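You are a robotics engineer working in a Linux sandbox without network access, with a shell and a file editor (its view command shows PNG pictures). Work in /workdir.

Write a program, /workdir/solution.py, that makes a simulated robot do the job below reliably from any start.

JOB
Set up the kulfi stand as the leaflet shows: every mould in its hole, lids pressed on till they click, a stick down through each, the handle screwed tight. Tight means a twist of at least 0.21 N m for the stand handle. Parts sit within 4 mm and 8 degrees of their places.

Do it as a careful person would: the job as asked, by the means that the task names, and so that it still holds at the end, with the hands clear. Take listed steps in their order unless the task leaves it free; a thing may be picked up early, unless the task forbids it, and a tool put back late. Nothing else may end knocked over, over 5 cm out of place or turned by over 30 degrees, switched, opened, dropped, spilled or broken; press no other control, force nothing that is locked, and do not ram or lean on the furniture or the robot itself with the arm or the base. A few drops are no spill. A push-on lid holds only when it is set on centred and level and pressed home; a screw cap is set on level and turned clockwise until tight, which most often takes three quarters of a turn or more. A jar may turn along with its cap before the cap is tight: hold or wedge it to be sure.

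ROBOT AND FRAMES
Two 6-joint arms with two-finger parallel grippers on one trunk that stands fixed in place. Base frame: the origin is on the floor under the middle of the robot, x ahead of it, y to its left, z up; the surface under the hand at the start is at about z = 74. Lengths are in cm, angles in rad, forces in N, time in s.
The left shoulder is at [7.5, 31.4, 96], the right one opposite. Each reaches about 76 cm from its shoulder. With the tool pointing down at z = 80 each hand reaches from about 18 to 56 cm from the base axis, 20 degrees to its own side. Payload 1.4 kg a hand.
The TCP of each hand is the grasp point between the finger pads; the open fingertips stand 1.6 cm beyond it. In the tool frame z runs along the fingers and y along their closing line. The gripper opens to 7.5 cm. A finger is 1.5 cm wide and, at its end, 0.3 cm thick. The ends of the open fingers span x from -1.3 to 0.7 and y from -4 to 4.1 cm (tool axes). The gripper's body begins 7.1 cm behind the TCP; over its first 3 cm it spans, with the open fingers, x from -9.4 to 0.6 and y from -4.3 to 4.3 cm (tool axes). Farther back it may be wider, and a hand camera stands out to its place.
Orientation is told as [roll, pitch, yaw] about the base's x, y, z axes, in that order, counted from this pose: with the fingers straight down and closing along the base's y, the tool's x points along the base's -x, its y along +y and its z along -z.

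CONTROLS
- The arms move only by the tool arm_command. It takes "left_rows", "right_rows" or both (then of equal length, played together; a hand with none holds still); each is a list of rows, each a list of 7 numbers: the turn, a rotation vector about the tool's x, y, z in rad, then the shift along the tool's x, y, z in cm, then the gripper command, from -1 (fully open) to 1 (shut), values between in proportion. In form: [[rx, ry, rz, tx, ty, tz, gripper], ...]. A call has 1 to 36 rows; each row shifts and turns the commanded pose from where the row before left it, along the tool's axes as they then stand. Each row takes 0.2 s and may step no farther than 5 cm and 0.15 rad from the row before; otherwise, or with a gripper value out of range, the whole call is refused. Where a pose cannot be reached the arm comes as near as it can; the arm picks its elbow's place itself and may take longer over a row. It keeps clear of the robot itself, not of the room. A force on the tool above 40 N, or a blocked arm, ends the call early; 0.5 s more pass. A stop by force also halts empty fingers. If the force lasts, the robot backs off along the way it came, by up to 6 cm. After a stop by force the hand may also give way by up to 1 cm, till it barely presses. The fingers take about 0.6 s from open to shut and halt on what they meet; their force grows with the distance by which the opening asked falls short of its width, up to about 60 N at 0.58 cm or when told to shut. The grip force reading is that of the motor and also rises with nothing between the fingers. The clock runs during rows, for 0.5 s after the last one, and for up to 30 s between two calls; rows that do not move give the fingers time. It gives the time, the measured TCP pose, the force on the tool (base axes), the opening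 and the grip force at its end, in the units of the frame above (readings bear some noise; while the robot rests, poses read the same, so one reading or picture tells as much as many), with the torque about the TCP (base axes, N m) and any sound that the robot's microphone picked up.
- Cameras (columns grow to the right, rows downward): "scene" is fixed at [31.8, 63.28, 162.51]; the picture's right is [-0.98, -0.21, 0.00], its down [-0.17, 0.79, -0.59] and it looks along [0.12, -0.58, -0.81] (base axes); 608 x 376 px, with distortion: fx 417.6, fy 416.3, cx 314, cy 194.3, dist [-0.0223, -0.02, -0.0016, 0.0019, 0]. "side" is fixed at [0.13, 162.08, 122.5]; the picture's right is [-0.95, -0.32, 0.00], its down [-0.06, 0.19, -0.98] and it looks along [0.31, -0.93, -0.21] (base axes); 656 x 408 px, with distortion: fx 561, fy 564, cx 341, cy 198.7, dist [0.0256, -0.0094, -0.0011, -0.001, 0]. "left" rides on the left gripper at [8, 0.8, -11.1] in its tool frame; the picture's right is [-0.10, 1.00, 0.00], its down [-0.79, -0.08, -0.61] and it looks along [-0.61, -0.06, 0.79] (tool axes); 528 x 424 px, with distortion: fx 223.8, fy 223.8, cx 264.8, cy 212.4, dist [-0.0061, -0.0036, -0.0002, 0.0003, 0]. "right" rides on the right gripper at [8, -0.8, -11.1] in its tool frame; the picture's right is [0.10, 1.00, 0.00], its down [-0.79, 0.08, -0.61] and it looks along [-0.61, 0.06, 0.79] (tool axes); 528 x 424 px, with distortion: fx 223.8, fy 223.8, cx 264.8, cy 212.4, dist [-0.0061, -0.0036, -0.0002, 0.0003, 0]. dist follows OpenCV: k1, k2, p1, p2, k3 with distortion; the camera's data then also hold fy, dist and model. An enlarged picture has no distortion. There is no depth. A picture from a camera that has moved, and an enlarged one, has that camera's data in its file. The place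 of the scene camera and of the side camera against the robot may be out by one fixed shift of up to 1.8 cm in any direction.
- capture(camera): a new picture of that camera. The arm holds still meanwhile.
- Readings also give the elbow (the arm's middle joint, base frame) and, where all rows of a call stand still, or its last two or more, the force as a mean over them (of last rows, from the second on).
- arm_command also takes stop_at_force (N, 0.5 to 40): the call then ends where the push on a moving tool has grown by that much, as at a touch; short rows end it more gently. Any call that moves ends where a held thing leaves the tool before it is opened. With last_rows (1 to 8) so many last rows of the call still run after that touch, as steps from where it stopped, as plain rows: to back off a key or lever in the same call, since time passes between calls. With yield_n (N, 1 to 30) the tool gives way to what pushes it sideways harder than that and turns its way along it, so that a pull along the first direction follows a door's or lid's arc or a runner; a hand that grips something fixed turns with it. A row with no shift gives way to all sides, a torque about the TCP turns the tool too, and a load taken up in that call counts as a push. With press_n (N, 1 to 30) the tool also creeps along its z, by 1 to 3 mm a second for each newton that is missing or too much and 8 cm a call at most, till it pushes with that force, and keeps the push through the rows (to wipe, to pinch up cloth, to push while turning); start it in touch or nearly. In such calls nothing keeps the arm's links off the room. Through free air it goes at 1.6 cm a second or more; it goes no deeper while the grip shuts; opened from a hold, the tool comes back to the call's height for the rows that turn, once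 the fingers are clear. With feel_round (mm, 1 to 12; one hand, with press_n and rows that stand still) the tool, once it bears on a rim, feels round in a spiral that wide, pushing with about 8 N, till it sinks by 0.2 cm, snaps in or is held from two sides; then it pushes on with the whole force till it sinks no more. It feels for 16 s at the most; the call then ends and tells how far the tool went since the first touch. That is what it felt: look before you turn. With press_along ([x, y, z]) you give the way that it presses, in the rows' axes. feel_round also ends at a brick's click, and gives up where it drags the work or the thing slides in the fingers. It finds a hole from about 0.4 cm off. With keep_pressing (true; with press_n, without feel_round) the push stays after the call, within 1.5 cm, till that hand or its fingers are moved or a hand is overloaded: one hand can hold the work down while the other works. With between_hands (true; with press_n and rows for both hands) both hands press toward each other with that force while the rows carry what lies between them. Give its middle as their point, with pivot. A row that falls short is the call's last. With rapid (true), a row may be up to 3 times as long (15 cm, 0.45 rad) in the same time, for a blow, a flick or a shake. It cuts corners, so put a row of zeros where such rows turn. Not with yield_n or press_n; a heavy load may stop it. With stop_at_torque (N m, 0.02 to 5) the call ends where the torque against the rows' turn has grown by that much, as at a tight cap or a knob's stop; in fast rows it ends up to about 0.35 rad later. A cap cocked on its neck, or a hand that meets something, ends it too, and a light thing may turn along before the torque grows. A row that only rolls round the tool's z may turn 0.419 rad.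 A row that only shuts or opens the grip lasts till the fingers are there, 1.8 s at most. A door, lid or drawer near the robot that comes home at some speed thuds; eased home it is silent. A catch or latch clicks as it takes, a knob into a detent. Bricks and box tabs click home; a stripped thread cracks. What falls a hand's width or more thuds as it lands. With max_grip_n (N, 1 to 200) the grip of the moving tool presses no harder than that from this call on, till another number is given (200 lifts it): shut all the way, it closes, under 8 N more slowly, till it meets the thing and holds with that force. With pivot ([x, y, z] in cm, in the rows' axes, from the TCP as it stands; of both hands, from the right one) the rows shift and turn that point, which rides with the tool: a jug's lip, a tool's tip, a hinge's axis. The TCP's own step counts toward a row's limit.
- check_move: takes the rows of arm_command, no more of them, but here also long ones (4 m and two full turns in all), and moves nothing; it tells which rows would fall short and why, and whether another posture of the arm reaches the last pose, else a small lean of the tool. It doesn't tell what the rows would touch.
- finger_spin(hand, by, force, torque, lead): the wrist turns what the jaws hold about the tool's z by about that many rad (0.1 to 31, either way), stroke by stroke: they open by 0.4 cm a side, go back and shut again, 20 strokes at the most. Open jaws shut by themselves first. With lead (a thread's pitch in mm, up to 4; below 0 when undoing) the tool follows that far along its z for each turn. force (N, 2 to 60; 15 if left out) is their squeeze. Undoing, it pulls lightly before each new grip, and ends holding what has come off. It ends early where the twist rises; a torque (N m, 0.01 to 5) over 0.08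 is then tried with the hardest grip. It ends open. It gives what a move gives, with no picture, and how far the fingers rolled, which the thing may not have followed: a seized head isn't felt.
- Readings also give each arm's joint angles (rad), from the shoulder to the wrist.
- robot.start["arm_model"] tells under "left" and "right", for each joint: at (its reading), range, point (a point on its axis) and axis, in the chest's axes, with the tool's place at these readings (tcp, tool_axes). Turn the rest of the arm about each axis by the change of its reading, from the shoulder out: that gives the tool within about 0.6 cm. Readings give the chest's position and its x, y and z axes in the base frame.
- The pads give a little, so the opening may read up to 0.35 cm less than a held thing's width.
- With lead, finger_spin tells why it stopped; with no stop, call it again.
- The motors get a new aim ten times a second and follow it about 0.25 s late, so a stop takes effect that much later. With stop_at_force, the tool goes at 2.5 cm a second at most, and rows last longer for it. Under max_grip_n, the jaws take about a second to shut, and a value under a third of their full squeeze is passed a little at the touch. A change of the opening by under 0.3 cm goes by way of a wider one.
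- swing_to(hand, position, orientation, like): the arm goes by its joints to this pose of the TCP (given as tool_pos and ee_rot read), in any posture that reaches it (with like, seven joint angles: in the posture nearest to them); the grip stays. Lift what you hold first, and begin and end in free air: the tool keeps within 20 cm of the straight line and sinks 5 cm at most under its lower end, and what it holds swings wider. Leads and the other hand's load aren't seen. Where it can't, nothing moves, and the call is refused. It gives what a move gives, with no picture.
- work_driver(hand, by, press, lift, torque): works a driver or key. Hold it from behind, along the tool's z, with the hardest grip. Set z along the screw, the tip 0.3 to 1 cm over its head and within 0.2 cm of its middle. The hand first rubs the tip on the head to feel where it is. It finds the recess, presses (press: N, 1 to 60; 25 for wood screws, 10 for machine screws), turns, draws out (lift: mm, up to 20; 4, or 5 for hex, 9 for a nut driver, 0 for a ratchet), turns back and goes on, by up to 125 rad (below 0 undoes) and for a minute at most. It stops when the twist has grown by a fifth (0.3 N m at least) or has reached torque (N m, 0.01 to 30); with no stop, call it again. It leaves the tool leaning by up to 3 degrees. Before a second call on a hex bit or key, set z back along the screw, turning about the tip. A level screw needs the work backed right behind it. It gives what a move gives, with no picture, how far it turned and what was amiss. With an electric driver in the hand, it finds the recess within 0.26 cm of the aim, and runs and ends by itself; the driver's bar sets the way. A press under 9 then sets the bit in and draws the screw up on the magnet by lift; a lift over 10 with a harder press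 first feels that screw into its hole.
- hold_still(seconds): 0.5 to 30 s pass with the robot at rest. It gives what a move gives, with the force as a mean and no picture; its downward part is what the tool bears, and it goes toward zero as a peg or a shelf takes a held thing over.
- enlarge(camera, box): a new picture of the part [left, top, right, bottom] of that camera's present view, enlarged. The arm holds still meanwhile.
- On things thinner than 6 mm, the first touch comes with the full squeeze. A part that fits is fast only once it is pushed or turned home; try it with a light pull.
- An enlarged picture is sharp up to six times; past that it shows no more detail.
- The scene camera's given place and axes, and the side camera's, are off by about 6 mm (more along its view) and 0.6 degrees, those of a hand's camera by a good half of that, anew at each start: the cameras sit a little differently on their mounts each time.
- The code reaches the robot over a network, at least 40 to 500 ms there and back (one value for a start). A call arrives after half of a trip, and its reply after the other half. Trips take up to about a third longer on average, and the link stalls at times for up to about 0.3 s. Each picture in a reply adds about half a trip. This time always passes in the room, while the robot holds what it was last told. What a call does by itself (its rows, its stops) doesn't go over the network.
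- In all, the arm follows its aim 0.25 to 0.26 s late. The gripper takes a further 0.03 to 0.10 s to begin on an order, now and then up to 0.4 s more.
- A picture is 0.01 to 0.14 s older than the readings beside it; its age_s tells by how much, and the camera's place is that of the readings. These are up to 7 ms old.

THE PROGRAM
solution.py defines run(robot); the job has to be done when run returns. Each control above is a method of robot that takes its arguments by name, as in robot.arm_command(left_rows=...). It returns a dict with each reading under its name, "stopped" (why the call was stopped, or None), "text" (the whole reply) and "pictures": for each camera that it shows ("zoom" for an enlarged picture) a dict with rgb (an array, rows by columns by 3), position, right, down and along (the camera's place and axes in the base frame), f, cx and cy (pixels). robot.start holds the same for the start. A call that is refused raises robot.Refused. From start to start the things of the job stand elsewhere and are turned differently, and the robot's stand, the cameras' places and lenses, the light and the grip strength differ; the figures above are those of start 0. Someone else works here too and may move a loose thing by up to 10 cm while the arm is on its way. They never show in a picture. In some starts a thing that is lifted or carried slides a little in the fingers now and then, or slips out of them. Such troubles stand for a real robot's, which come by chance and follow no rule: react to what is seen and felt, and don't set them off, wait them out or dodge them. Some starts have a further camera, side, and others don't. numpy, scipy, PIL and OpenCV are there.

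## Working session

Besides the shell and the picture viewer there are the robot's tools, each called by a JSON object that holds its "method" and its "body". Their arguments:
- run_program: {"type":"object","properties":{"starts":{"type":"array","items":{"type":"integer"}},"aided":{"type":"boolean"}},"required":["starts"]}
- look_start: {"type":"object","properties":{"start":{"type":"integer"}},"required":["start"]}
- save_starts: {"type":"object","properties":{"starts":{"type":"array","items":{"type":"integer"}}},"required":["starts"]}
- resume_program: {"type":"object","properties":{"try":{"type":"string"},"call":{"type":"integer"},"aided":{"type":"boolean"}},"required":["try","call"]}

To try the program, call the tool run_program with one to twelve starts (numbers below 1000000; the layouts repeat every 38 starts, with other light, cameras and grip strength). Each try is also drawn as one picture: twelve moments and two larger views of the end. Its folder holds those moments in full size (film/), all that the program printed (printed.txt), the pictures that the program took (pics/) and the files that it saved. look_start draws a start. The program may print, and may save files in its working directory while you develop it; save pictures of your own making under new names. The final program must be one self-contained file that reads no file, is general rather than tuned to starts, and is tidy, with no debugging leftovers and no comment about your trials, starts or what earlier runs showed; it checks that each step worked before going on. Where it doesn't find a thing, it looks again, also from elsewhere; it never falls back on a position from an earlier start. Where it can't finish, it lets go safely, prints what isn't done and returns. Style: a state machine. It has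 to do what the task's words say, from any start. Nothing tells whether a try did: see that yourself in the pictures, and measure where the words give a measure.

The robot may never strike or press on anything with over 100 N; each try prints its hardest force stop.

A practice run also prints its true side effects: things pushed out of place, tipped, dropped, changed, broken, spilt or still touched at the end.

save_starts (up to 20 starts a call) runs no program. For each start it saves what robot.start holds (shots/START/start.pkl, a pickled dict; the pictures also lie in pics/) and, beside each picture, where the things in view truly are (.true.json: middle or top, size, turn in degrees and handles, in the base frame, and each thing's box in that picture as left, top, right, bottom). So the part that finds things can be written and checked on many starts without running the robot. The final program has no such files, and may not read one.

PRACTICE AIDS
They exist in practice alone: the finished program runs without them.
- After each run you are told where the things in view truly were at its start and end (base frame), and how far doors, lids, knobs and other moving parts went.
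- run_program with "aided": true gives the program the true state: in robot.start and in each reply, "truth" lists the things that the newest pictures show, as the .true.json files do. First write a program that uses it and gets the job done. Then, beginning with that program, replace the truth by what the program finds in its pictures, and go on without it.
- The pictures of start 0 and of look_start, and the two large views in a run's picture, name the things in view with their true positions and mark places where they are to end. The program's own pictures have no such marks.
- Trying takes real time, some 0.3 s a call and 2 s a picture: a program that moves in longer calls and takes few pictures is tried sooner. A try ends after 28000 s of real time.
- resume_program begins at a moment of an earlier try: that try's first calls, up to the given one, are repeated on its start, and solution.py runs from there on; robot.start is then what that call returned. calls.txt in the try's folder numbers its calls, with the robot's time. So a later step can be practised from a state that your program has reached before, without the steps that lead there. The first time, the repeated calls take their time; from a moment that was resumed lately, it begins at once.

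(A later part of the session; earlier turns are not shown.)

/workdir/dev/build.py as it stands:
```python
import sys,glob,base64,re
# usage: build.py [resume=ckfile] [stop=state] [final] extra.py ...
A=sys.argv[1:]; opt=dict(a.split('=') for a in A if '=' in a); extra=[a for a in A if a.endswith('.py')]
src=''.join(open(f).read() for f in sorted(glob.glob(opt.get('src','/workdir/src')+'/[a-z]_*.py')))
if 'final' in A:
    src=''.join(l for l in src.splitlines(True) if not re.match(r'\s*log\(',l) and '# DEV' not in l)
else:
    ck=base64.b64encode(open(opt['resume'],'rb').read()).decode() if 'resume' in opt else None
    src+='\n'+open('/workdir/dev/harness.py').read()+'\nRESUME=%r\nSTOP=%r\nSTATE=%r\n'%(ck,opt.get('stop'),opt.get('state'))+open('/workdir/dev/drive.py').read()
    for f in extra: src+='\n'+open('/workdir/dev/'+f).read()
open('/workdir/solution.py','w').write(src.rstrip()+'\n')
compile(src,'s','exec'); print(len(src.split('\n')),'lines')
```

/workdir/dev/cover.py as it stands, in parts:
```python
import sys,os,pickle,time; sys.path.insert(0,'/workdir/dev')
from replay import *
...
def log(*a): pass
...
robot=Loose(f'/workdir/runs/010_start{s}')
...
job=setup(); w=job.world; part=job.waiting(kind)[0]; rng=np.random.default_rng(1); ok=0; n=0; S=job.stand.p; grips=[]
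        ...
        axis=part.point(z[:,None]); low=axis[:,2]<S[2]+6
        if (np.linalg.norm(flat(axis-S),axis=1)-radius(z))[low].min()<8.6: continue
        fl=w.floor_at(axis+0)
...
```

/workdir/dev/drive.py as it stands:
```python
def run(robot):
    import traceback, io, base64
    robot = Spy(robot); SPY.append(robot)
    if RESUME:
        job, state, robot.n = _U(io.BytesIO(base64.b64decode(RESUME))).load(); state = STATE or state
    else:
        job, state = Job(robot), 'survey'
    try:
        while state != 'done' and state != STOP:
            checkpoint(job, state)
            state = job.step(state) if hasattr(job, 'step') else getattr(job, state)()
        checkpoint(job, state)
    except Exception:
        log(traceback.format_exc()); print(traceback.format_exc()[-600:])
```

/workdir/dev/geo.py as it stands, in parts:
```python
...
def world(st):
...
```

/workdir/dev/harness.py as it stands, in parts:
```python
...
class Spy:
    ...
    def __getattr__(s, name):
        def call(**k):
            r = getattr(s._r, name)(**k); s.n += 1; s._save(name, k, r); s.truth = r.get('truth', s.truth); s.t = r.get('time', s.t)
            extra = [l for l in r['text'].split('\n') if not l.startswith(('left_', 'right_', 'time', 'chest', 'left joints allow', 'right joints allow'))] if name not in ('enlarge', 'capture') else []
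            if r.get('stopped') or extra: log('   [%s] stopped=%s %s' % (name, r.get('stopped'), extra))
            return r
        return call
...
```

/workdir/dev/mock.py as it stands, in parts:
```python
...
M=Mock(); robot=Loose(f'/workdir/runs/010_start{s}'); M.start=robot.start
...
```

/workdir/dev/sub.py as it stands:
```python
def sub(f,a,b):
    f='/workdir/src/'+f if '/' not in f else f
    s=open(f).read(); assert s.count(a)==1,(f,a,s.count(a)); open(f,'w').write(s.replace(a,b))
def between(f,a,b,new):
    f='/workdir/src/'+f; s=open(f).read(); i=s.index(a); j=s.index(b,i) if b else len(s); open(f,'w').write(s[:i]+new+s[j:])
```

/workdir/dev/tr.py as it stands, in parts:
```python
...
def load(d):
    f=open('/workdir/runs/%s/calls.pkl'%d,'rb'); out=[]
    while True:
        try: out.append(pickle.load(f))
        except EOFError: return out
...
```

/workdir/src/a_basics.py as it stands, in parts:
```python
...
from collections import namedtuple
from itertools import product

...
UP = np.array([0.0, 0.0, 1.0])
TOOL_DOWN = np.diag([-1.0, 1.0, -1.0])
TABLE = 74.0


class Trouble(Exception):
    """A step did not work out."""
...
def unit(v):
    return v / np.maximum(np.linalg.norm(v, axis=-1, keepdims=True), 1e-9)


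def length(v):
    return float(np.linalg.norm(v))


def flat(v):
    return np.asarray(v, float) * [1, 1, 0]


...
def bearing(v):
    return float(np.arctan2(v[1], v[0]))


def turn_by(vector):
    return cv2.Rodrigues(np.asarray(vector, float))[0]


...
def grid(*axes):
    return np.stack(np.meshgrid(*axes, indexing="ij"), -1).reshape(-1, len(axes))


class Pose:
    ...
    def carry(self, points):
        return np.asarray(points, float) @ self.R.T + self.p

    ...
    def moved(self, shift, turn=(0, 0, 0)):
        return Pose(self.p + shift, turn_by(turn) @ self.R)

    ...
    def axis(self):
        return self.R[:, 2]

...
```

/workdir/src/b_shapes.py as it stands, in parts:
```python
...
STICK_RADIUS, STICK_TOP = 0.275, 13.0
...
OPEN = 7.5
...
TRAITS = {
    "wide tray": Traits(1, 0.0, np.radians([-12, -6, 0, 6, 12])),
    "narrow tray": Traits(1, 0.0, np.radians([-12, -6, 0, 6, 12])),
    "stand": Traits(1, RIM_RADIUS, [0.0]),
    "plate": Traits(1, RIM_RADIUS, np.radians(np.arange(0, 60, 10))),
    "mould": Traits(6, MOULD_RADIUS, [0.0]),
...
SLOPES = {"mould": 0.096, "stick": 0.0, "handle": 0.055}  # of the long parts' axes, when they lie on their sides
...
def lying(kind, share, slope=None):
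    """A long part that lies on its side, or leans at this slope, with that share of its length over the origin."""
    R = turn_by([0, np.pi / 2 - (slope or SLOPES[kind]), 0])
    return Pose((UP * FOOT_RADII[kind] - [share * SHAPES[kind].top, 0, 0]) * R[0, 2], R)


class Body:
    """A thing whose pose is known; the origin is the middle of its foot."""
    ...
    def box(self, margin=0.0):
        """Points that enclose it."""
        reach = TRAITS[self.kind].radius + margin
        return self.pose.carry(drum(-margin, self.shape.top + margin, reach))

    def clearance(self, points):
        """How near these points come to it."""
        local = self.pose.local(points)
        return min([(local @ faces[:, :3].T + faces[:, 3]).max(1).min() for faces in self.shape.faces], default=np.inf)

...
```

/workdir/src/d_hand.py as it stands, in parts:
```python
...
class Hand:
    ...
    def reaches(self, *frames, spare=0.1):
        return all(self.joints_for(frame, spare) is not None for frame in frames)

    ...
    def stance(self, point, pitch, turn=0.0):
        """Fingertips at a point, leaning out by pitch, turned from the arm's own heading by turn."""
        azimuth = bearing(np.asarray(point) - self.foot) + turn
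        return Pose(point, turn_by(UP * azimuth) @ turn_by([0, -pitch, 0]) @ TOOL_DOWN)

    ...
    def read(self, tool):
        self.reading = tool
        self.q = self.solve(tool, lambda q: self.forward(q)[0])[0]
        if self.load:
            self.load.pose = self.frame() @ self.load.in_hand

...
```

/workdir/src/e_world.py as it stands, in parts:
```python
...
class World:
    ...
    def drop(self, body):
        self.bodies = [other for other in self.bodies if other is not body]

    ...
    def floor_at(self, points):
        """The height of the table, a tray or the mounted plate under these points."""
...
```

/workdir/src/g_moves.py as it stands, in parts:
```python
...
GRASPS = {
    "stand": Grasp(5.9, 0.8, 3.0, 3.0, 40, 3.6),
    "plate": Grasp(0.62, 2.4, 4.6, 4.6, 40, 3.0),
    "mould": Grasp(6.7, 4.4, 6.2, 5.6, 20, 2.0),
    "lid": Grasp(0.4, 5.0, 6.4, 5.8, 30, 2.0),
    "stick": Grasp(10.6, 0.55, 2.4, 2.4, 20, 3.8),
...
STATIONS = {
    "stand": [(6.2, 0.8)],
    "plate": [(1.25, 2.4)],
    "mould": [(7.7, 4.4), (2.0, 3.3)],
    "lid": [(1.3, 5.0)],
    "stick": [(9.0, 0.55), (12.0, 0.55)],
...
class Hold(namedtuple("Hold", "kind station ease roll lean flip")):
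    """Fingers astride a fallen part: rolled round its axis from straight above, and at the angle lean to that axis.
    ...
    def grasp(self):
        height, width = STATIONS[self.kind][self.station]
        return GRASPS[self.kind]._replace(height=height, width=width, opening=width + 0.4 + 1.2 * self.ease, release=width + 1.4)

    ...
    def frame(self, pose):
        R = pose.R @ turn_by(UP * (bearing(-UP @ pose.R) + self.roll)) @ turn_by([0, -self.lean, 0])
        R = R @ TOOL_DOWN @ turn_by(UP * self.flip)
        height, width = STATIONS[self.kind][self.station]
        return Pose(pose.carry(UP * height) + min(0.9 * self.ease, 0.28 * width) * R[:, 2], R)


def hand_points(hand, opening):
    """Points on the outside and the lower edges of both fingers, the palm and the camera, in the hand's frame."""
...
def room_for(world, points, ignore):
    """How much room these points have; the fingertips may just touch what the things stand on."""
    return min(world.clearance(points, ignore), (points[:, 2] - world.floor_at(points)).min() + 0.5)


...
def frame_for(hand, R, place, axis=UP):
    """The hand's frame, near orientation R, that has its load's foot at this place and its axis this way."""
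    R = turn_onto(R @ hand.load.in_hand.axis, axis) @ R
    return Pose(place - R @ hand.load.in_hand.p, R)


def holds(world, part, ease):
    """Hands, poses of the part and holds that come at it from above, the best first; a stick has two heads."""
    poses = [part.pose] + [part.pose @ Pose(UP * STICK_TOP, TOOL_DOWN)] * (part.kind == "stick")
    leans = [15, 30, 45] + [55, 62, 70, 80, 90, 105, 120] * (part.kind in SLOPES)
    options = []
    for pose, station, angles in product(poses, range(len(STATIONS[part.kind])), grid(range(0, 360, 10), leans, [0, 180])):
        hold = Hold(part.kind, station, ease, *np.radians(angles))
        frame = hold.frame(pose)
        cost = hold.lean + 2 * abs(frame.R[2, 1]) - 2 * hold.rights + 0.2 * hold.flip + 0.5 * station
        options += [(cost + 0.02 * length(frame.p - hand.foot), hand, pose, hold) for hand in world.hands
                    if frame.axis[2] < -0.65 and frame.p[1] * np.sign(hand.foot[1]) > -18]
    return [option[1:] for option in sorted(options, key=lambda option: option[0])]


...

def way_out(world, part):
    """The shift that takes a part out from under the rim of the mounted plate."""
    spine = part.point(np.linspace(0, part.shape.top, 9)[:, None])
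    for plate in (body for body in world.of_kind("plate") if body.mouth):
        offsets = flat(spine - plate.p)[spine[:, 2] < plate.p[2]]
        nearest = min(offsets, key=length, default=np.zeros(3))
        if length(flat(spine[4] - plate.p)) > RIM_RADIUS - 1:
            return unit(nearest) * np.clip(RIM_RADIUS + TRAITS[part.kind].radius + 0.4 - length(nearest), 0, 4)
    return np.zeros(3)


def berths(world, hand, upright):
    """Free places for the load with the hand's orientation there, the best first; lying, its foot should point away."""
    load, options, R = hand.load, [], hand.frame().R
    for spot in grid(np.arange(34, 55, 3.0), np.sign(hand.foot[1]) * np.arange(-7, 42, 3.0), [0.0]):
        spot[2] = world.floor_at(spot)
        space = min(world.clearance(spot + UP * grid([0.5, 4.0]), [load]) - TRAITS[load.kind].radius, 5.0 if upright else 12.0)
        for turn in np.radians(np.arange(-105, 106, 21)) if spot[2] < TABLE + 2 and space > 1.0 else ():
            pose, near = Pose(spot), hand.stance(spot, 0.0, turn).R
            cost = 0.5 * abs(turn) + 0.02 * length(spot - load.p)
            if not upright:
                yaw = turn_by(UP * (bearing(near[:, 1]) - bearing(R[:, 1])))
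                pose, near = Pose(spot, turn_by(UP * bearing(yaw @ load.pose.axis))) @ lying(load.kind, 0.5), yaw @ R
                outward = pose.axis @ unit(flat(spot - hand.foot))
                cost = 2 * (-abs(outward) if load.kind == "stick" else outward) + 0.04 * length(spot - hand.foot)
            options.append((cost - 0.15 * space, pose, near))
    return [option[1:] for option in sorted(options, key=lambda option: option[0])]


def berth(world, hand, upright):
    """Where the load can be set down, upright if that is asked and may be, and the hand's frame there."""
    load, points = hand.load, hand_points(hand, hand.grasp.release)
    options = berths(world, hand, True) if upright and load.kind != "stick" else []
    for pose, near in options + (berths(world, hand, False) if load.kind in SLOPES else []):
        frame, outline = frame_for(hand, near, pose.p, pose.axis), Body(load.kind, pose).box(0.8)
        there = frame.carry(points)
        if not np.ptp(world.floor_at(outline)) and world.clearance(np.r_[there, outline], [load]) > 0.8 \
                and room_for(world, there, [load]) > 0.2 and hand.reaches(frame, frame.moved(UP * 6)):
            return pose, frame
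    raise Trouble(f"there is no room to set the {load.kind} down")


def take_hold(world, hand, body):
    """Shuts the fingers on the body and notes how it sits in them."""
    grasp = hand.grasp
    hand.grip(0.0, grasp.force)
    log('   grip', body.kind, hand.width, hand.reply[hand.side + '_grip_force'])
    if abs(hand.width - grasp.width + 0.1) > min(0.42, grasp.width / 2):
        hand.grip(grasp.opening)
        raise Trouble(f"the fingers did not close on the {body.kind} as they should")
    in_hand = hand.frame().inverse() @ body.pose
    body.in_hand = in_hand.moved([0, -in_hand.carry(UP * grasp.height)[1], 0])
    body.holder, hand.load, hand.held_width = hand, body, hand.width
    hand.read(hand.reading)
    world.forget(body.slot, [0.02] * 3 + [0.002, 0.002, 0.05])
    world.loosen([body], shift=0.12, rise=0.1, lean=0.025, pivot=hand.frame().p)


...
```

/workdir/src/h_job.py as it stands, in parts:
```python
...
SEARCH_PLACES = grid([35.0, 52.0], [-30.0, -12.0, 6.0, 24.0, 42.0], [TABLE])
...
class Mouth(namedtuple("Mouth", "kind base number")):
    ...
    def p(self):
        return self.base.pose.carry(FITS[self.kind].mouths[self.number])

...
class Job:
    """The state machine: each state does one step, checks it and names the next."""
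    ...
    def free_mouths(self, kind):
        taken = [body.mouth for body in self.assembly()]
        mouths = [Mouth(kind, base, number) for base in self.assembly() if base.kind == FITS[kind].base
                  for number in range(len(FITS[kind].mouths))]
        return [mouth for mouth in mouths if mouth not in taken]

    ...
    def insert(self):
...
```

```bash
cd /workdir; cat > /tmp/e3.py <<'EOF'
import sys; sys.path.insert(0,'/workdir/dev')
from sub import *
f='g_moves.py'
sub(f,'''+ 0.04 * length(spot - hand.foot)''','''+ 0.1 * abs(length(flat(spot - hand.foot)) - 37)''')
sub('/workdir/dev/cover.py',"[low].min()<8.6","[low].min(initial=99)<8.6")
EOF
python /tmp/e3.py; export OMP_NUM_THREADS=1; (timeout 200 python dev/cover.py 0 stick 20 near; timeout 200 python dev/cover.py 5 stick 20 free; timeout 160 python dev/cover.py 21 mould 30 near ) > /tmp/c1.txt 2>&1 & (timeout 200 python dev/cover.py 5 mould 30 free;timeout 300 python dev/cover.py 12 handle 24 free) > /tmp/c2.txt 2>&1; wait; cat /tmp/c1.txt /tmp/c2.txt
cat > dev/drop.py <<'EOF'
# practice only: loads are let fall on the way, to exercise the recovery states
CHANCE = {'plate': 0.45, 'mould': 0.35, 'lid': 0.12, 'stick': 0.1, 'handle': 0.85}
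STOP = 'reach_knob'
D = {}
_travel = travel
def travel(world, hand, frame):
    if not D:
        D['rng'] = np.random.default_rng(int(abs(hand.robot.start['left_tool_pos'][0]) * 1000) + SEED); D['skip'] = []; D['done'] = []
    if hand.load and D.get('state') == 'aim' and D['job'].failures == 0 and D['rng'].random() < CHANCE[hand.load.kind]:
        D['arm'] = hand
    _travel(world, hand, frame)
def _arm_command(s, **k):
    call = Spy.__getattr__(s, 'arm_command'); hand = D.pop('arm', None) if D else None
    if not hand: return call(**k)
    key = hand.side + '_rows'; rows = k[key]; n = int(D['rng'].integers(2, max(len(rows) - 3, 3)))
    g = 1 - 2 * min(GRASPS[hand.load.kind].width + 1.5, 7.5) / OPEN
    call(**{key: rows[:n] + [r[:6] + [g] for r in rows[n:n + 1]]})
    r = call(**{key: [[0.0] * 6 + [1.0]] * 3}); log('DEV DROP', hand.load.kind, n, len(rows))
    return dict(r, stopped='dev drop')
Spy.arm_command = _arm_command
_step = Job.step; _free = Job.free_mouths
Job.free_mouths = lambda self, kind: [m for m in _free(self, kind) if m not in D.get('skip', [])]
def step(self, state):
    if D: D['state'] = state; D['job'] = self
    if state == 'give_up' and self.stand and not self.hand.load and self.part.kind in ('mould', 'lid', 'stick'):
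        log('DEV GIVE UP', self.part.kind); print('gave up on', self.part.kind); self.failures = 0; self.world.drop(self.part)
        D['skip'].append(self.free_mouths(self.part.kind)[-1]); return 'choose'
    return _step(self, state)
Job.step = step
PATIENCE = 5
SEED = 1
EOF
python dev/build.py drop.py
```

```text
[6.7 8.9 0.3] [-0.9  0.3  0. ] l0 [ 0. 90.  0.] -> [33.8 39.  75.5] tilt 90 | l0 [  0.  45. 180.] -> [46.2 43.  75.5] tilt 90 | l0 [  0.  45. 180.] -> [46.2 43.  75.5] tilt 90 | l0 [  0.  45. 180.] -> [46.2 43.  75.5] tilt 90 |  2.4s
[ 5.2 10.5  1.1] [-0.5  0.9  0.1] l0 [  0.  55. 180.] -> [46.2 43.  75.5] tilt 90 | l0 [  0.  45. 180.] -> [46.2 43.  75.5] tilt 90 | l0 [  0.  45. 180.] -> [46.2 43.  75.5] tilt 90 | l0 [  0.  45. 180.] -> [46.2 43.  75.5] tilt 90 |  2.0s
[-2.7 11.4  0.3] [-1.  -0.2  0. ] l0 [  0.  45. 180.] -> [46.2 43.  75.5] tilt 90 | l0 [  0.  45. 180.] -> [46.2 43.  75.5] tilt 90 | l0 [  0.  45. 180.] -> [46.2 43.  75.5] tilt 90 | l0 [  0.  45. 180.] -> [46.2 43.  75.5] tilt 90 |  2.2s
[-2.1 11.5  0.3] [-1.   0.2  0. ] l0t [350. 105.   0.] -> [33.8 39.  75.5] tilt 90 | l0 [  0.  45. 180.] -> [46.2 43.  75.5] tilt 90 | l0 [  0.  45. 180.] -> [46.2 43.  75.5] tilt 90 | l0 [  0.  45. 180.] -> [46.2 43.  75.5] tilt 90 |  5.4s
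[ 2.4 11.   0.3] [-1.  -0.2  0. ] l0t [ 0. 90.  0.] -> [33.8 39.  75.5] tilt 90 | l0 [  0.  45. 180.] -> [46.2 43.  75.5] tilt 90 | l0 [  0.  45. 180.] -> [46.2 43.  75.5] tilt 90 | l0 [  0.  45. 180.] -> [46.2 43.  75.5] tilt 90 |  4.8s
[ 3.1 12.4  0.3] [1.  0.1 0. ] NO HOLD 5.3s
[11.9  5.9  0.3] [-0.4 -0.9  0. ] l0 [  0.  70. 180.] -> [46.2 43.  75.5] tilt 90 | l0 [  0.  45. 180.] -> [46.2 43.  75.5] tilt 90 | l0 [  0.  45. 180.] -> [46.2 43.  75.5] tilt 90 | l0 [  0.  45. 180.] -> [46.2 43.  75.5] tilt 90 |  2.2s
[11.6  3.8  0.3] [ 0.2 -1.   0. ] l0 [  0.  62. 180.] -> [46.2 43.  75.5] tilt 90 | l0 [  0.  45. 180.] -> [46.2 43.  75.5] tilt 90 | l0 [  0.  45. 180.] -> [46.2 43.  75.5] tilt 90 | l0 [  0.  45. 180.] -> [46.2 43.  75.5] tilt 90 |  2.3s
[ 5.  10.9  1. ] [-0.8  0.6  0.1] l1 [  0.  45. 180.] -> [46.2 43.  75.5] tilt 90 | l0 [  0.  45. 180.] -> [46.2 43.  75.5] tilt 90 | l0 [  0.  45. 180.] -> [46.2 43.  75.5] tilt 90 | l0 [  0.  45. 180.] -> [46.2 43.  75.5] tilt 90 |  2.9s
[-1.  13.6  1.5] [-1.  -0.2  0. ] l0 [  0.  45. 180.] -> [46.2 43.  75.5] tilt 90 | l0 [  0.  45. 180.] -> [46.2 43.  75.5] tilt 90 | l0 [  0.  45. 180.] -> [46.2 43.  75.5] tilt 90 | l0 [  0.  45. 180.] -> [46.2 43.  75.5] tilt 90 |  2.0s
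[12.   5.4  0.3] [-0.5  0.9  0. ] l0 [  0.  55. 180.] -> [46.2 43.  75.5] tilt 90 | l0 [  0.  45. 180.] -> [46.2 43.  75.5] tilt 90 | l0 [  0.  45. 180.] -> [46.2 43.  75.5] tilt 90 | l0 [  0.  45. 180.] -> [46.2 43.  75.5] tilt 90 |  2.5s
[ 0.1 13.   1.4] [-0.7  0.7  0.2] l0 [  0.  45. 180.] -> [46.2 43.  75.5] tilt 90 | l0 [  0.  45. 180.] -> [46.2 43.  75.5] tilt 90 | l0 [  0.  45. 180.] -> [46.2 43.  75.5] tilt 90 | l0 [  0.  45. 180.] -> [46.2 43.  75.5] tilt 90 |  2.3s
[-0.6 11.2  1.1] [ 0.9 -0.5 -0.1] l0 [  0.  55. 180.] -> [46.2 43.  75.5] tilt 90 | l0 [  0.  45. 180.] -> [46.2 43.  75.5] tilt 90 | l0 [  0.  45. 180.] -> [46.2 43.  75.5] tilt 90 | l0 [  0.  45. 180.] -> [46.2 43.  75.5] tilt 90 |  2.2s
stick near 7 / 20 grips [ 6  2  0 12]
[12.1  7.4  0.9] [ 0.4 -0.9 -0.1] l0 [  0.  45. 180.] -> [46.2 43.  75.5] tilt 90 | l0 [  0.  45. 180.] -> [46.2 43.  75.5] tilt 90 | l0 [  0.  45. 180.] -> [46.2 43.  75.5] tilt 90 | l0 [  0.  45. 180.] -> [46.2 43.  75.5] tilt 90 |  3.2s
[ 7.  31.3  1.5] [0.7 0.7 0. ] l0 [  0.  45. 180.] -> [46.2 43.  75.5] tilt 90 | l0 [  0.  45. 180.] -> [46.2 43.  75.5] tilt 90 | l0 [  0.  45. 180.] -> [46.2 43.  75.5] tilt 90 | l0 [  0.  45. 180.] -> [46.2 43.  75.5] tilt 90 |  1.7s
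[ 3.3 -8.9  0.3] [-1.  -0.2  0. ] r0t [20. 90.  0.] -> [ 36.5 -29.2  75.5] tilt 90 | r0 [  0.  45. 180.] -> [ 49.5 -28.8  75.5] tilt 90 | r0 [  0.  45. 180.] -> [ 49.5 -28.8  75.5] tilt 90 | r0 [  0.  45. 180.] -> [ 49.5 -28.8  75.5] tilt 90 |  6.8s
[13.3 10.3  1.1] [-0.6  0.8  0.1] l1 [  0.  45. 180.] -> [46.2 43.  75.5] tilt 90 | l0 [  0.  45. 180.] -> [46.2 43.  75.5] tilt 90 | l0 [  0.  45. 180.] -> [46.2 43.  75.5] tilt 90 | l0 [  0.  45. 180.] -> [46.2 43.  75.5] tilt 90 |  3.3s
[10.7 -1.9  0.3] [0.5 0.8 0. ] l0 [ 0. 80.  0.] -> [33.5 29.2 75.5] tilt 90 | l0 [  0.  45. 180.] -> [46.2 43.  75.5] tilt 90 | l0 [  0.  45. 180.] -> [46.2 43.  75.5] tilt 90 | l0 [  0.  45. 180.] -> [46.2 43.  75.5] tilt 90 |  2.2s
[12.1 -4.1  0.3] [-0.5  0.9  0. ] r0t [10. 80.  0.] -> [ 36.5 -29.2  75.5] tilt 90 | r0 [  0.  45. 180.] -> [ 49.5 -28.8  75.5] tilt 90 | r0 [  0.  45. 180.] -> [ 49.5 -28.8  75.5] tilt 90 | r0 [  0.  45. 180.] -> [ 49.5 -28.8  75.5] tilt 90 |  5.6s
[ 1.4 22.3  1.5] [-0.8 -0.6  0. ] l0 [  0.  45. 180.] -> [46.2 43.  75.5] tilt 90 | l0 [  0.  45. 180.] -> [46.2 43.  75.5] tilt 90 | l0 [  0.  45. 180.] -> [46.2 43.  75.5] tilt 90 | l0 [  0.  45. 180.] -> [46.2 43.  75.5] tilt 90 |  1.8s
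[8.2 9.6 1. ] [ 0.7 -0.7 -0.1] l0 [  0.  45. 180.] -> [46.2 43.  75.5] tilt 90 | l0 [  0.  45. 180.] -> [46.2 43.  75.5] tilt 90 | l0 [  0.  45. 180.] -> [46.2 43.  75.5] tilt 90 | l0 [  0.  45. 180.] -> [46.2 43.  75.5] tilt 90 |  2.8s
[-0.7 24.3  1.5] [1. 0. 0.] l0 [ 0. 80.  0.] -> [33.5 29.2 75.5] tilt 90 | l0 [  0.  45. 180.] -> [46.2 43.  75.5] tilt 90 | l0 [  0.  45. 180.] -> [46.2 43.  75.5] tilt 90 | l0 [  0.  45. 180.] -> [46.2 43.  75.5] tilt 90 |  2.0s
[15.4  7.1  0.3] [1.  0.2 0. ] l1 [  0.  90. 180.] -> [46.2 43.  75.5] tilt 90 | l0 [  0.  45. 180.] -> [46.2 43.  75.5] tilt 90 | l0 [  0.  45. 180.] -> [46.2 43.  75.5] tilt 90 | l0 [  0.  45. 180.] -> [46.2 43.  75.5] tilt 90 |  5.3s
[ 7.3 20.8  1.5] [ 0.8 -0.6  0. ] l0 [  0.  45. 180.] -> [46.2 43.  75.5] tilt 90 | l0 [  0.  45. 180.] -> [46.2 43.  75.5] tilt 90 | l0 [  0.  45. 180.] -> [46.2 43.  75.5] tilt 90 | l0 [  0.  45. 180.] -> [46.2 43.  75.5] tilt 90 |  1.9s
[ 1.7 32.4  1.5] [1.  0.1 0. ] l0 [  0.  45. 180.] -> [46.2 43.  75.5] tilt 90 | l0 [  0.  45. 180.] -> [46.2 43.  75.5] tilt 90 | l0 [  0.  45. 180.] -> [46.2 43.  75.5] tilt 90 | l0 [  0.  45. 180.] -> [46.2 43.  75.5] tilt 90 |  1.8s
stick free 8 / 20 grips [ 8  0  0 12]
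mould near 30 / 30 grips [ 0 18 10  2]
[11.6 27.3  3. ] [0.  1.  0.1] l0t [320.  90. 180.] FAIL there is no room to set the mould down 1.4s
mould free 29 / 30 grips [ 7 10  6  7]
handle free 24 / 24 grips [ 7 17]
1976 lines
```

```bash
cd /workdir; cat > /tmp/dbg.py <<'EOF'
import sys; sys.argv=['x','0','stick','0','near']
exec(open('/workdir/dev/cover.py').read().split("while n<N")[0])
h=job.left
for x in (34,37,40,43,46):
  for y in (22,32,39):
    spot=np.array([x,y,75.2]); part.pose=Pose(spot,turn_by(UP*(bearing(spot-h.foot)+np.pi)))@lying('stick',0.5); o=''
    for lean in (45,55,62,70):
        hold=Hold('stick',0,1.0,0,np.radians(lean),0); fr=hold.frame(part.pose); pts=fr.carry(hand_points(h,2.15))
        o+=' | %d room %.2f clr %.1f reach %d%d%d'%(lean,room_for(w,pts,[part]),w.clearance(pts,[part]),h.reaches(fr),h.reaches(fr.moved(-4*fr.axis)),h.reaches(fr.moved(UP*5)))
    print(x,y,o)
EOF
python /tmp/dbg.py
```

```text
34 22  | 45 room 0.31 clr 7.8 reach 000 | 55 room 0.36 clr 6.3 reach 000 | 62 room 0.40 clr 6.0 reach 000 | 70 room 0.46 clr 5.3 reach 000
34 32  | 45 room 0.31 clr 14.7 reach 000 | 55 room 0.36 clr 14.3 reach 000 | 62 room 0.40 clr 14.1 reach 000 | 70 room 0.46 clr 13.8 reach 000
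34 39  | 45 room 0.28 clr 19.4 reach 000 | 55 room 0.36 clr 17.4 reach 000 | 62 room 0.40 clr 15.4 reach 000 | 70 room 0.46 clr 13.6 reach 000
37 22  | 45 room 0.18 clr 6.5 reach 000 | 55 room 0.36 clr 6.3 reach 000 | 62 room 0.40 clr 6.0 reach 000 | 70 room 0.46 clr 5.3 reach 000
37 32  | 45 room 0.21 clr 14.1 reach 000 | 55 room 0.36 clr 13.9 reach 000 | 62 room 0.40 clr 13.7 reach 000 | 70 room 0.46 clr 11.8 reach 000
37 39  | 45 room 0.18 clr 16.4 reach 000 | 55 room 0.36 clr 14.7 reach 000 | 62 room 0.40 clr 13.0 reach 000 | 70 room 0.46 clr 11.2 reach 000
40 22  | 45 room 0.07 clr 6.4 reach 000 | 55 room 0.36 clr 6.3 reach 000 | 62 room 0.40 clr 6.0 reach 000 | 70 room 0.46 clr 5.3 reach 000
40 32  | 45 room 0.07 clr 13.7 reach 000 | 55 room 0.36 clr 12.4 reach 000 | 62 room 0.40 clr 11.1 reach 000 | 70 room 0.46 clr 9.0 reach 000
40 39  | 45 room 0.04 clr 13.5 reach 000 | 55 room 0.36 clr 11.8 reach 000 | 62 room 0.40 clr 11.1 reach 000 | 70 room 0.46 clr 10.5 reach 000
43 22  | 45 room -0.06 clr 5.9 reach 000 | 55 room 0.36 clr 5.5 reach 000 | 62 room 0.40 clr 5.1 reach 000 | 70 room 0.46 clr 4.8 reach 000
43 32  | 45 room -0.03 clr 11.0 reach 000 | 55 room 0.36 clr 10.5 reach 000 | 62 room 0.40 clr 8.4 reach 000 | 70 room 0.46 clr 6.1 reach 000
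43 39  | 45 room -0.06 clr 10.5 reach 000 | 55 room 0.36 clr 10.5 reach 000 | 62 room 0.40 clr 9.6 reach 000 | 70 room 0.46 clr 8.0 reach 000
46 22  | 45 room -0.18 clr 5.2 reach 000 | 55 room 0.36 clr 4.8 reach 000 | 62 room 0.40 clr 4.5 reach 000 | 70 room 0.46 clr 3.6 reach 000
46 32  | 45 room -0.18 clr 8.0 reach 000 | 55 room 0.36 clr 7.5 reach 000 | 62 room 0.40 clr 5.5 reach 000 | 70 room 0.46 clr 3.6 reach 000
46 39  | 45 room -0.18 clr 7.6 reach 000 | 55 room 0.36 clr 7.5 reach 000 | 62 room 0.40 clr 7.2 reach 000 | 70 room 0.46 clr 6.3 reach 000
```

```bash
cd /workdir; cat > /tmp/e3.py <<'EOF'
import sys; sys.path.insert(0,'/workdir/dev')
from sub import *
f='g_moves.py'
between(f,'def holds','def way_out','''def both_ways(kind, pose):
    """The poses that a part may be taken to have: a stick's ends are alike."""
    return [pose] + [pose @ Pose(UP * STICK_TOP, TOOL_DOWN)] * (kind == "stick")


def gets_at(world, hand, part, pose, hold):
    """Whether the hand has room and reach to take the part in this hold, if the part has this pose."""
    frame = hold.frame(pose)
    points, shut = (frame.carry(hand_points(hand, gap)) for gap in (hold.grasp.opening, hold.grasp.width + 0.6))
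    way = [points - back * frame.axis + rise * UP for back, rise in ((0, 0), (2, 0), (4, 0), (4, 4))]
    return (Body(part.kind, pose).clearance(shut) > 0.1 and room_for(world, points, [part]) > 0.2
            and hand.reaches(frame, frame.moved(-4 * frame.axis), frame.moved(UP * 5))
            and world.clearance(np.concatenate(way), [part]) > 0.9 * hold.ease - 0.3)


def best_hold(world, part):
    """The hand, the part's pose and the hold with which a fallen part is best taken up; None if no hand gets at it."""
    leans = [15, 30, 45] + [55, 62, 70, 80, 90, 105, 120] * (part.kind in SLOPES)
    options = []
    for pose, station, ease, angles in product(both_ways(part.kind, part.pose), range(len(STATIONS[part.kind])), (1.0, 0.5),
                                               np.radians(grid(range(0, 360, 10), leans, [0, 180]))):
        hold = Hold(part.kind, station, ease, *angles)
        frame = hold.frame(pose)
        cost = 2 * abs(frame.R[2, 1]) - frame.axis[2] * -1.5 - 2 * hold.rights - hold.serves + 0.15 * hold.flip
        options += [(cost + 0.5 * station - 6 * ease + 0.02 * length(frame.p - hand.foot), hand, pose, hold)
                    for hand in world.hands if frame.axis[2] < -0.65 and frame.p[1] * np.sign(hand.foot[1]) > -18]
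    return next((option[1:] for option in sorted(options, key=lambda option: option[0])
                 if gets_at(world, option[1], part, *option[2:])), None)


'''.replace("- frame.axis[2] * -1.5","+ 1.5 * frame.axis[2]"))
between(f,'def berths','def take_hold','''def berths(world, hand, upright):
    """Free poses for the load, each with the hand's frame there, the best first; lying, its head should point away."""
    load, options, R = hand.load, [], hand.frame().R
    for spot in grid(np.arange(34, 55, 3.0), np.sign(hand.foot[1]) * np.arange(-7, 42, 3.0), [0.0]):
        spot[2] = world.floor_at(spot)
        space = min(world.clearance(spot + UP * grid([0.5, 4.0]), [load]) - TRAITS[load.kind].radius, 6.0)
        for turn in np.radians(np.arange(-105, 106, 21)) if spot[2] < TABLE + 2 and space > 1.0 else ():
            pose, near = Pose(spot), hand.stance(spot, 0.0, turn).R
            cost = 0.5 * abs(turn) + 0.02 * length(spot - load.p)
            if not upright:
                yaw = turn_by(UP * (bearing(near[:, 1]) - bearing(R[:, 1])))
                pose, near = Pose(spot, turn_by(UP * bearing(yaw @ load.pose.axis))) @ lying(load.kind, 0.5), yaw @ R
                cost = 0.05 * length(spot - hand.foot) - max(
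                    way.axis @ unit(flat(spot - hand.foot)) for way in both_ways(load.kind, pose))
            options.append((cost - 0.15 * space, pose, near))
    points = hand_points(hand, hand.grasp.release)
    for _, pose, near in sorted(options, key=lambda option: option[0]):
        frame, outline = frame_for(hand, near, pose.p, pose.axis), Body(load.kind, pose).box(0.8)
        there = frame.carry(points)
        if not np.ptp(world.floor_at(outline)) and outline[:, 0].min() > NEAR_EDGE and room_for(world, there, [load]) > 0.2 \\
                and world.clearance(np.r_[there, outline], [load]) > 0.8 and hand.reaches(frame, frame.moved(UP * 6)):
            yield pose, frame


def berth(world, hand, upright):
    """Where to set the load down: upright if that is asked and may be, else lying, if possible so that it can be righted."""
    load = hand.load
    standing = berths(world, hand, True) if upright and load.kind != "stick" else []
    lying_down = list(islice(berths(world, hand, False), 40)) if load.kind in SLOPES else []
    handy = (option for option in lying_down if any(
        gets_at(world, hand, load, pose, Hold(load.kind, 0, 1.0, 0.0, np.radians(lean), 0.0))
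        for pose, lean in product(both_ways(load.kind, option[0]), (55, 62, 70))))
    for option in chain(standing, handy, lying_down):
        return option
    raise Trouble(f"there is no room to set the {load.kind} down")


''')
sub('a_basics.py','from itertools import product','from itertools import chain, islice, product')
sub('a_basics.py','TABLE = 74.0\n','TABLE, NEAR_EDGE = 74.0, 28.0\n')
EOF
python /tmp/e3.py; export OMP_NUM_THREADS=1; (timeout 280 python dev/cover.py 0 stick 20 near; timeout 280 python dev/cover.py 5 stick 20 free ) > /tmp/c1.txt 2>&1 & (timeout 280 python dev/cover.py 5 mould 20 free v;timeout 280 python dev/cover.py 12 handle 16 near v) > /tmp/c2.txt 2>&1; wait; cat /tmp/c1.txt /tmp/c2.txt
```

```text
[ 3.1 12.4  0.3] [1.  0.1 0. ] NO HOLD 3.9s
[ 5.  10.9  1. ] [-0.8  0.6  0.1] l0 [340. 105.   0.] FAIL there is no room to set the stick down 2.7s
stick near 18 / 20 grips [ 7 13]
stick free 20 / 20 grips [ 8 12]
[12.1  7.4  1.8] [ 0.4 -0.9  0.1] l0 [ 0. 90.  0.] -> [37.1 29.3 76.5] tilt 84 | l0 [ 0. 70.  0.] -> [43.  29.  75.2] tilt 0 | pick 5.2s
[ 4.5 23.6  3. ] [-0.5  0.8  0.1] l0 [  0.  80. 180.] -> [36.  33.3 76.5] tilt 84 | l0 [ 0. 70.  0.] -> [43.  29.  75.2] tilt 0 | pick 3.4s
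[ 8.6 25.2  3. ] [-0.6 -0.8  0.1] l0 [20. 45.  0.] aim 0.3s
[ 7.7 22.   3. ] [ 0.1 -1.   0.1] l0 [10. 70.  0.] -> [43.  29.  75.2] tilt 0 | pick 2.0s
[-2.6 18.2  3. ] [-0.5  0.9  0.1] l0 [350.  45.   0.] aim 0.2s
[10.7 -1.9  1.8] [0.5 0.8 0.1] l0 [ 0. 70.  0.] -> [43.  23.  75.2] tilt 0 | pick 2.0s
[-1.5  8.   7.2] [ 0.8 -0.6  0.1] l0 [ 0. 80.  0.] -> [37.1 29.3 76.5] tilt 84 | l0 [ 0. 70.  0.] -> [43.  29.  75.2] tilt 0 | pick 4.4s
[ 1.4 22.3  3. ] [-0.8 -0.6  0.1] l0 [20. 45.  0.] aim 0.2s
[8.2 9.6 1.8] [ 0.7 -0.7  0.1] l0 [350.  90.   0.] -> [35.1 32.9 76.5] tilt 84 | l0 [ 0. 70.  0.] -> [43.  29.  75.2] tilt 0 | pick 4.8s
[-0.2 15.3  3. ] [ 0.2 -1.   0.1] l0 [  0. 105.   0.] -> [37.1 29.3 76.5] tilt 84 | l0 [ 0. 70.  0.] -> [43.  29.  75.2] tilt 0 | pick 3.4s
[-0.7 24.3  3. ] [1.  0.  0.1] l0 [ 0. 80.  0.] -> [37.1 29.3 76.5] tilt 84 | l0 [ 0. 70.  0.] -> [43.  29.  75.2] tilt 0 | pick 4.0s
[15.4  7.1  1.8] [1.  0.2 0.1] l0 [  0. 105.   0.] -> [37.1 29.3 76.5] tilt 84 | l0 [ 0. 70.  0.] -> [43.  29.  75.2] tilt 0 | pick 5.9s
[-4.8 22.7  3. ] [ 0.3 -1.   0.1] l0 [ 0. 70.  0.] -> [43.  29.  75.2] tilt 0 | pick 2.1s
[-2.2 27.7  3. ] [-0.4 -0.9  0.1] l0 [ 0. 45.  0.] aim 0.2s
[ 7.3 20.8  3. ] [ 0.8 -0.6  0.1] l0 [ 20. 120.   0.] -> [37.2 29.4 76.5] tilt 84 | l0 [ 0. 70.  0.] -> [43.  29.  75.2] tilt 0 | pick 3.5s
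[15.6  1.6  1.8] [-1.  -0.1  0.1] l0 [350.  70. 180.] -> [46.  35.  75.2] tilt 0 | pick 3.3s
[16.2  0.5  1.8] [-1.  -0.1  0.1] l0 [ 10.  80. 180.] -> [36.1 33.3 76.5] tilt 84 | l0 [ 0. 70.  0.] -> [43.  29.  75.2] tilt 0 | pick 4.3s
[-5.9 33.5  3. ] [-0.2  1.   0.1] l0 [ 0. 70.  0.] -> [43.  29.  75.2] tilt 0 | pick 2.2s
[ 4.9 16.9  3. ] [1.  0.2 0.1] l0 [  0. 120.   0.] -> [37.1 29.3 76.5] tilt 84 | l0 [ 0. 70.  0.] -> [43.  29.  75.2] tilt 0 | pick 3.4s
[-3.2 13.4  3. ] [-1.  -0.3  0.1] l0 [  0.  70. 180.] -> [46.  35.  75.2] tilt 0 | pick 3.1s
mould free 20 / 20 grips [ 4  6 10]
[ -2.7 -11.4   1.3] [-1.  -0.2  0.1] l0 [10. 45.  0.] aim 0.3s
[ 8.7 -9.3  2. ] [-0.3 -0.9  0.2] r0 [  0.  55. 180.] -> [ 34.  -11.   75.2] tilt 0 | pick 12.5s
[ -2.1 -11.5   1.9] [-1.   0.2 -0.1] r0t [ 0. 70.  0.] -> [ 40.  -11.   75.2] tilt 0 | pick 1.5s
[11.2 -8.   1.9] [ 0.2 -1.   0.2] r0 [ 0. 45.  0.] aim 0.2s
[  2.4 -11.    1.3] [-1.  -0.2  0.1] l0 [10. 45.  0.] aim 0.3s
[ -0.2 -13.3   2.5] [-0.9 -0.4  0.1] l0 [ 0. 45.  0.] aim 0.3s
[ 9.  -9.7  1.3] [0.8 0.6 0.1] r0 [  0. 105.   0.] -> [ 32.2 -29.2  76.2] tilt 87 | r0 [ 0. 70.  0.] -> [ 43.  -29.   75.2] tilt 0 | pick 3.7s
[  3.2 -12.4   2. ] [ 1.   0.1 -0.1] r1 [  0. 120.   0.] -> [ 32.2 -29.2  76.2] tilt 87 | r0 [ 0. 70.  0.] -> [ 43.  -29.   75.2] tilt 0 | pick 2.5s
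[11.9 -5.9  1.3] [-0.4 -0.9  0.1] r0 [  0.  70. 180.] -> [ 49.  -11.   75.2] tilt 0 | pick 12.1s
[ -5.3 -10.1   2. ] [-0.6  0.8 -0.1] r1 [350. 120.   0.] -> [ 32.2 -29.1  76.2] tilt 87 | r0 [ 0. 70.  0.] -> [ 43.  -29.   75.2] tilt 0 | pick 2.3s
[11.6 -3.8  1.3] [ 0.2 -1.   0.1] r0 [ 0. 70.  0.] -> [ 49.  -11.   75.2] tilt 0 | pick 1.0s
[ -1.  -13.6   2.5] [-1.  -0.2  0.1] l0 [ 0. 45.  0.] aim 0.2s
[ -5.9 -10.8   2.1] [-0.5  0.9 -0.1] r1 [350. 105.   0.] -> [ 32.2 -29.1  76.2] tilt 87 | r0 [ 0. 70.  0.] -> [ 43.  -29.   75.2] tilt 0 | pick 2.1s
[ 8.7 -6.7  1.3] [0.4 0.9 0.1] r1 [ 10. 120.   0.] -> [ 32.2 -29.1  76.2] tilt 87 | r0 [ 0. 70.  0.] -> [ 43.  -29.   75.2] tilt 0 | pick 2.5s
[ 8.8 -9.3  1.3] [-0.9 -0.4  0.1] r1 [350.  80. 180.] -> [ 33.  -27.3  76.2] tilt 87 | r0 [ 0. 45.  0.] aim 2.1s
[ 9.2 -5.8  1.3] [0.3 0.9 0.1] r1 [ 10. 120.   0.] -> [ 32.2 -29.1  76.2] tilt 87 | r0 [ 0. 70.  0.] -> [ 43.  -29.   75.2] tilt 0 | pick 2.5s
handle near 16 / 16 grips [5 5 6]
```

```bash
cd /workdir; export OMP_NUM_THREADS=1; python dev/mock.py 5 | tail -1; python dev/build.py drop.py; rm -rf /tmp/src_028; cp -r src /tmp/src_028; cat > /tmp/t_search.py <<'EOF'
# smoke test of search on the mock
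import sys; sys.argv=['x','0']
s=open('/workdir/dev/mock.py').read().split("state='choose'")[0]; exec(s)
state='choose'; job_state=[state]; n=0
while state!='done':
    job_state[0]=state
    if state=='aim' and job.part.kind=='mould' and n==0:
        n=1; job.part.holder=job.part.in_hand=job.hand.load=None; job.hand.opening=0; M.w['left']=0; job_state[0]='search'
        import time; t=time.time(); SEARCH_PLACES=SEARCH_PLACES[:0]; print(job.step('search'),time.time()-t); break
    state=job.step(state)
EOF
python /tmp/t_search.py
```

```text
5 calls 555 pics 167 time 703 due None
1984 lines
search: a mould is nowhere to be seen
recover 16.864745616912842
```

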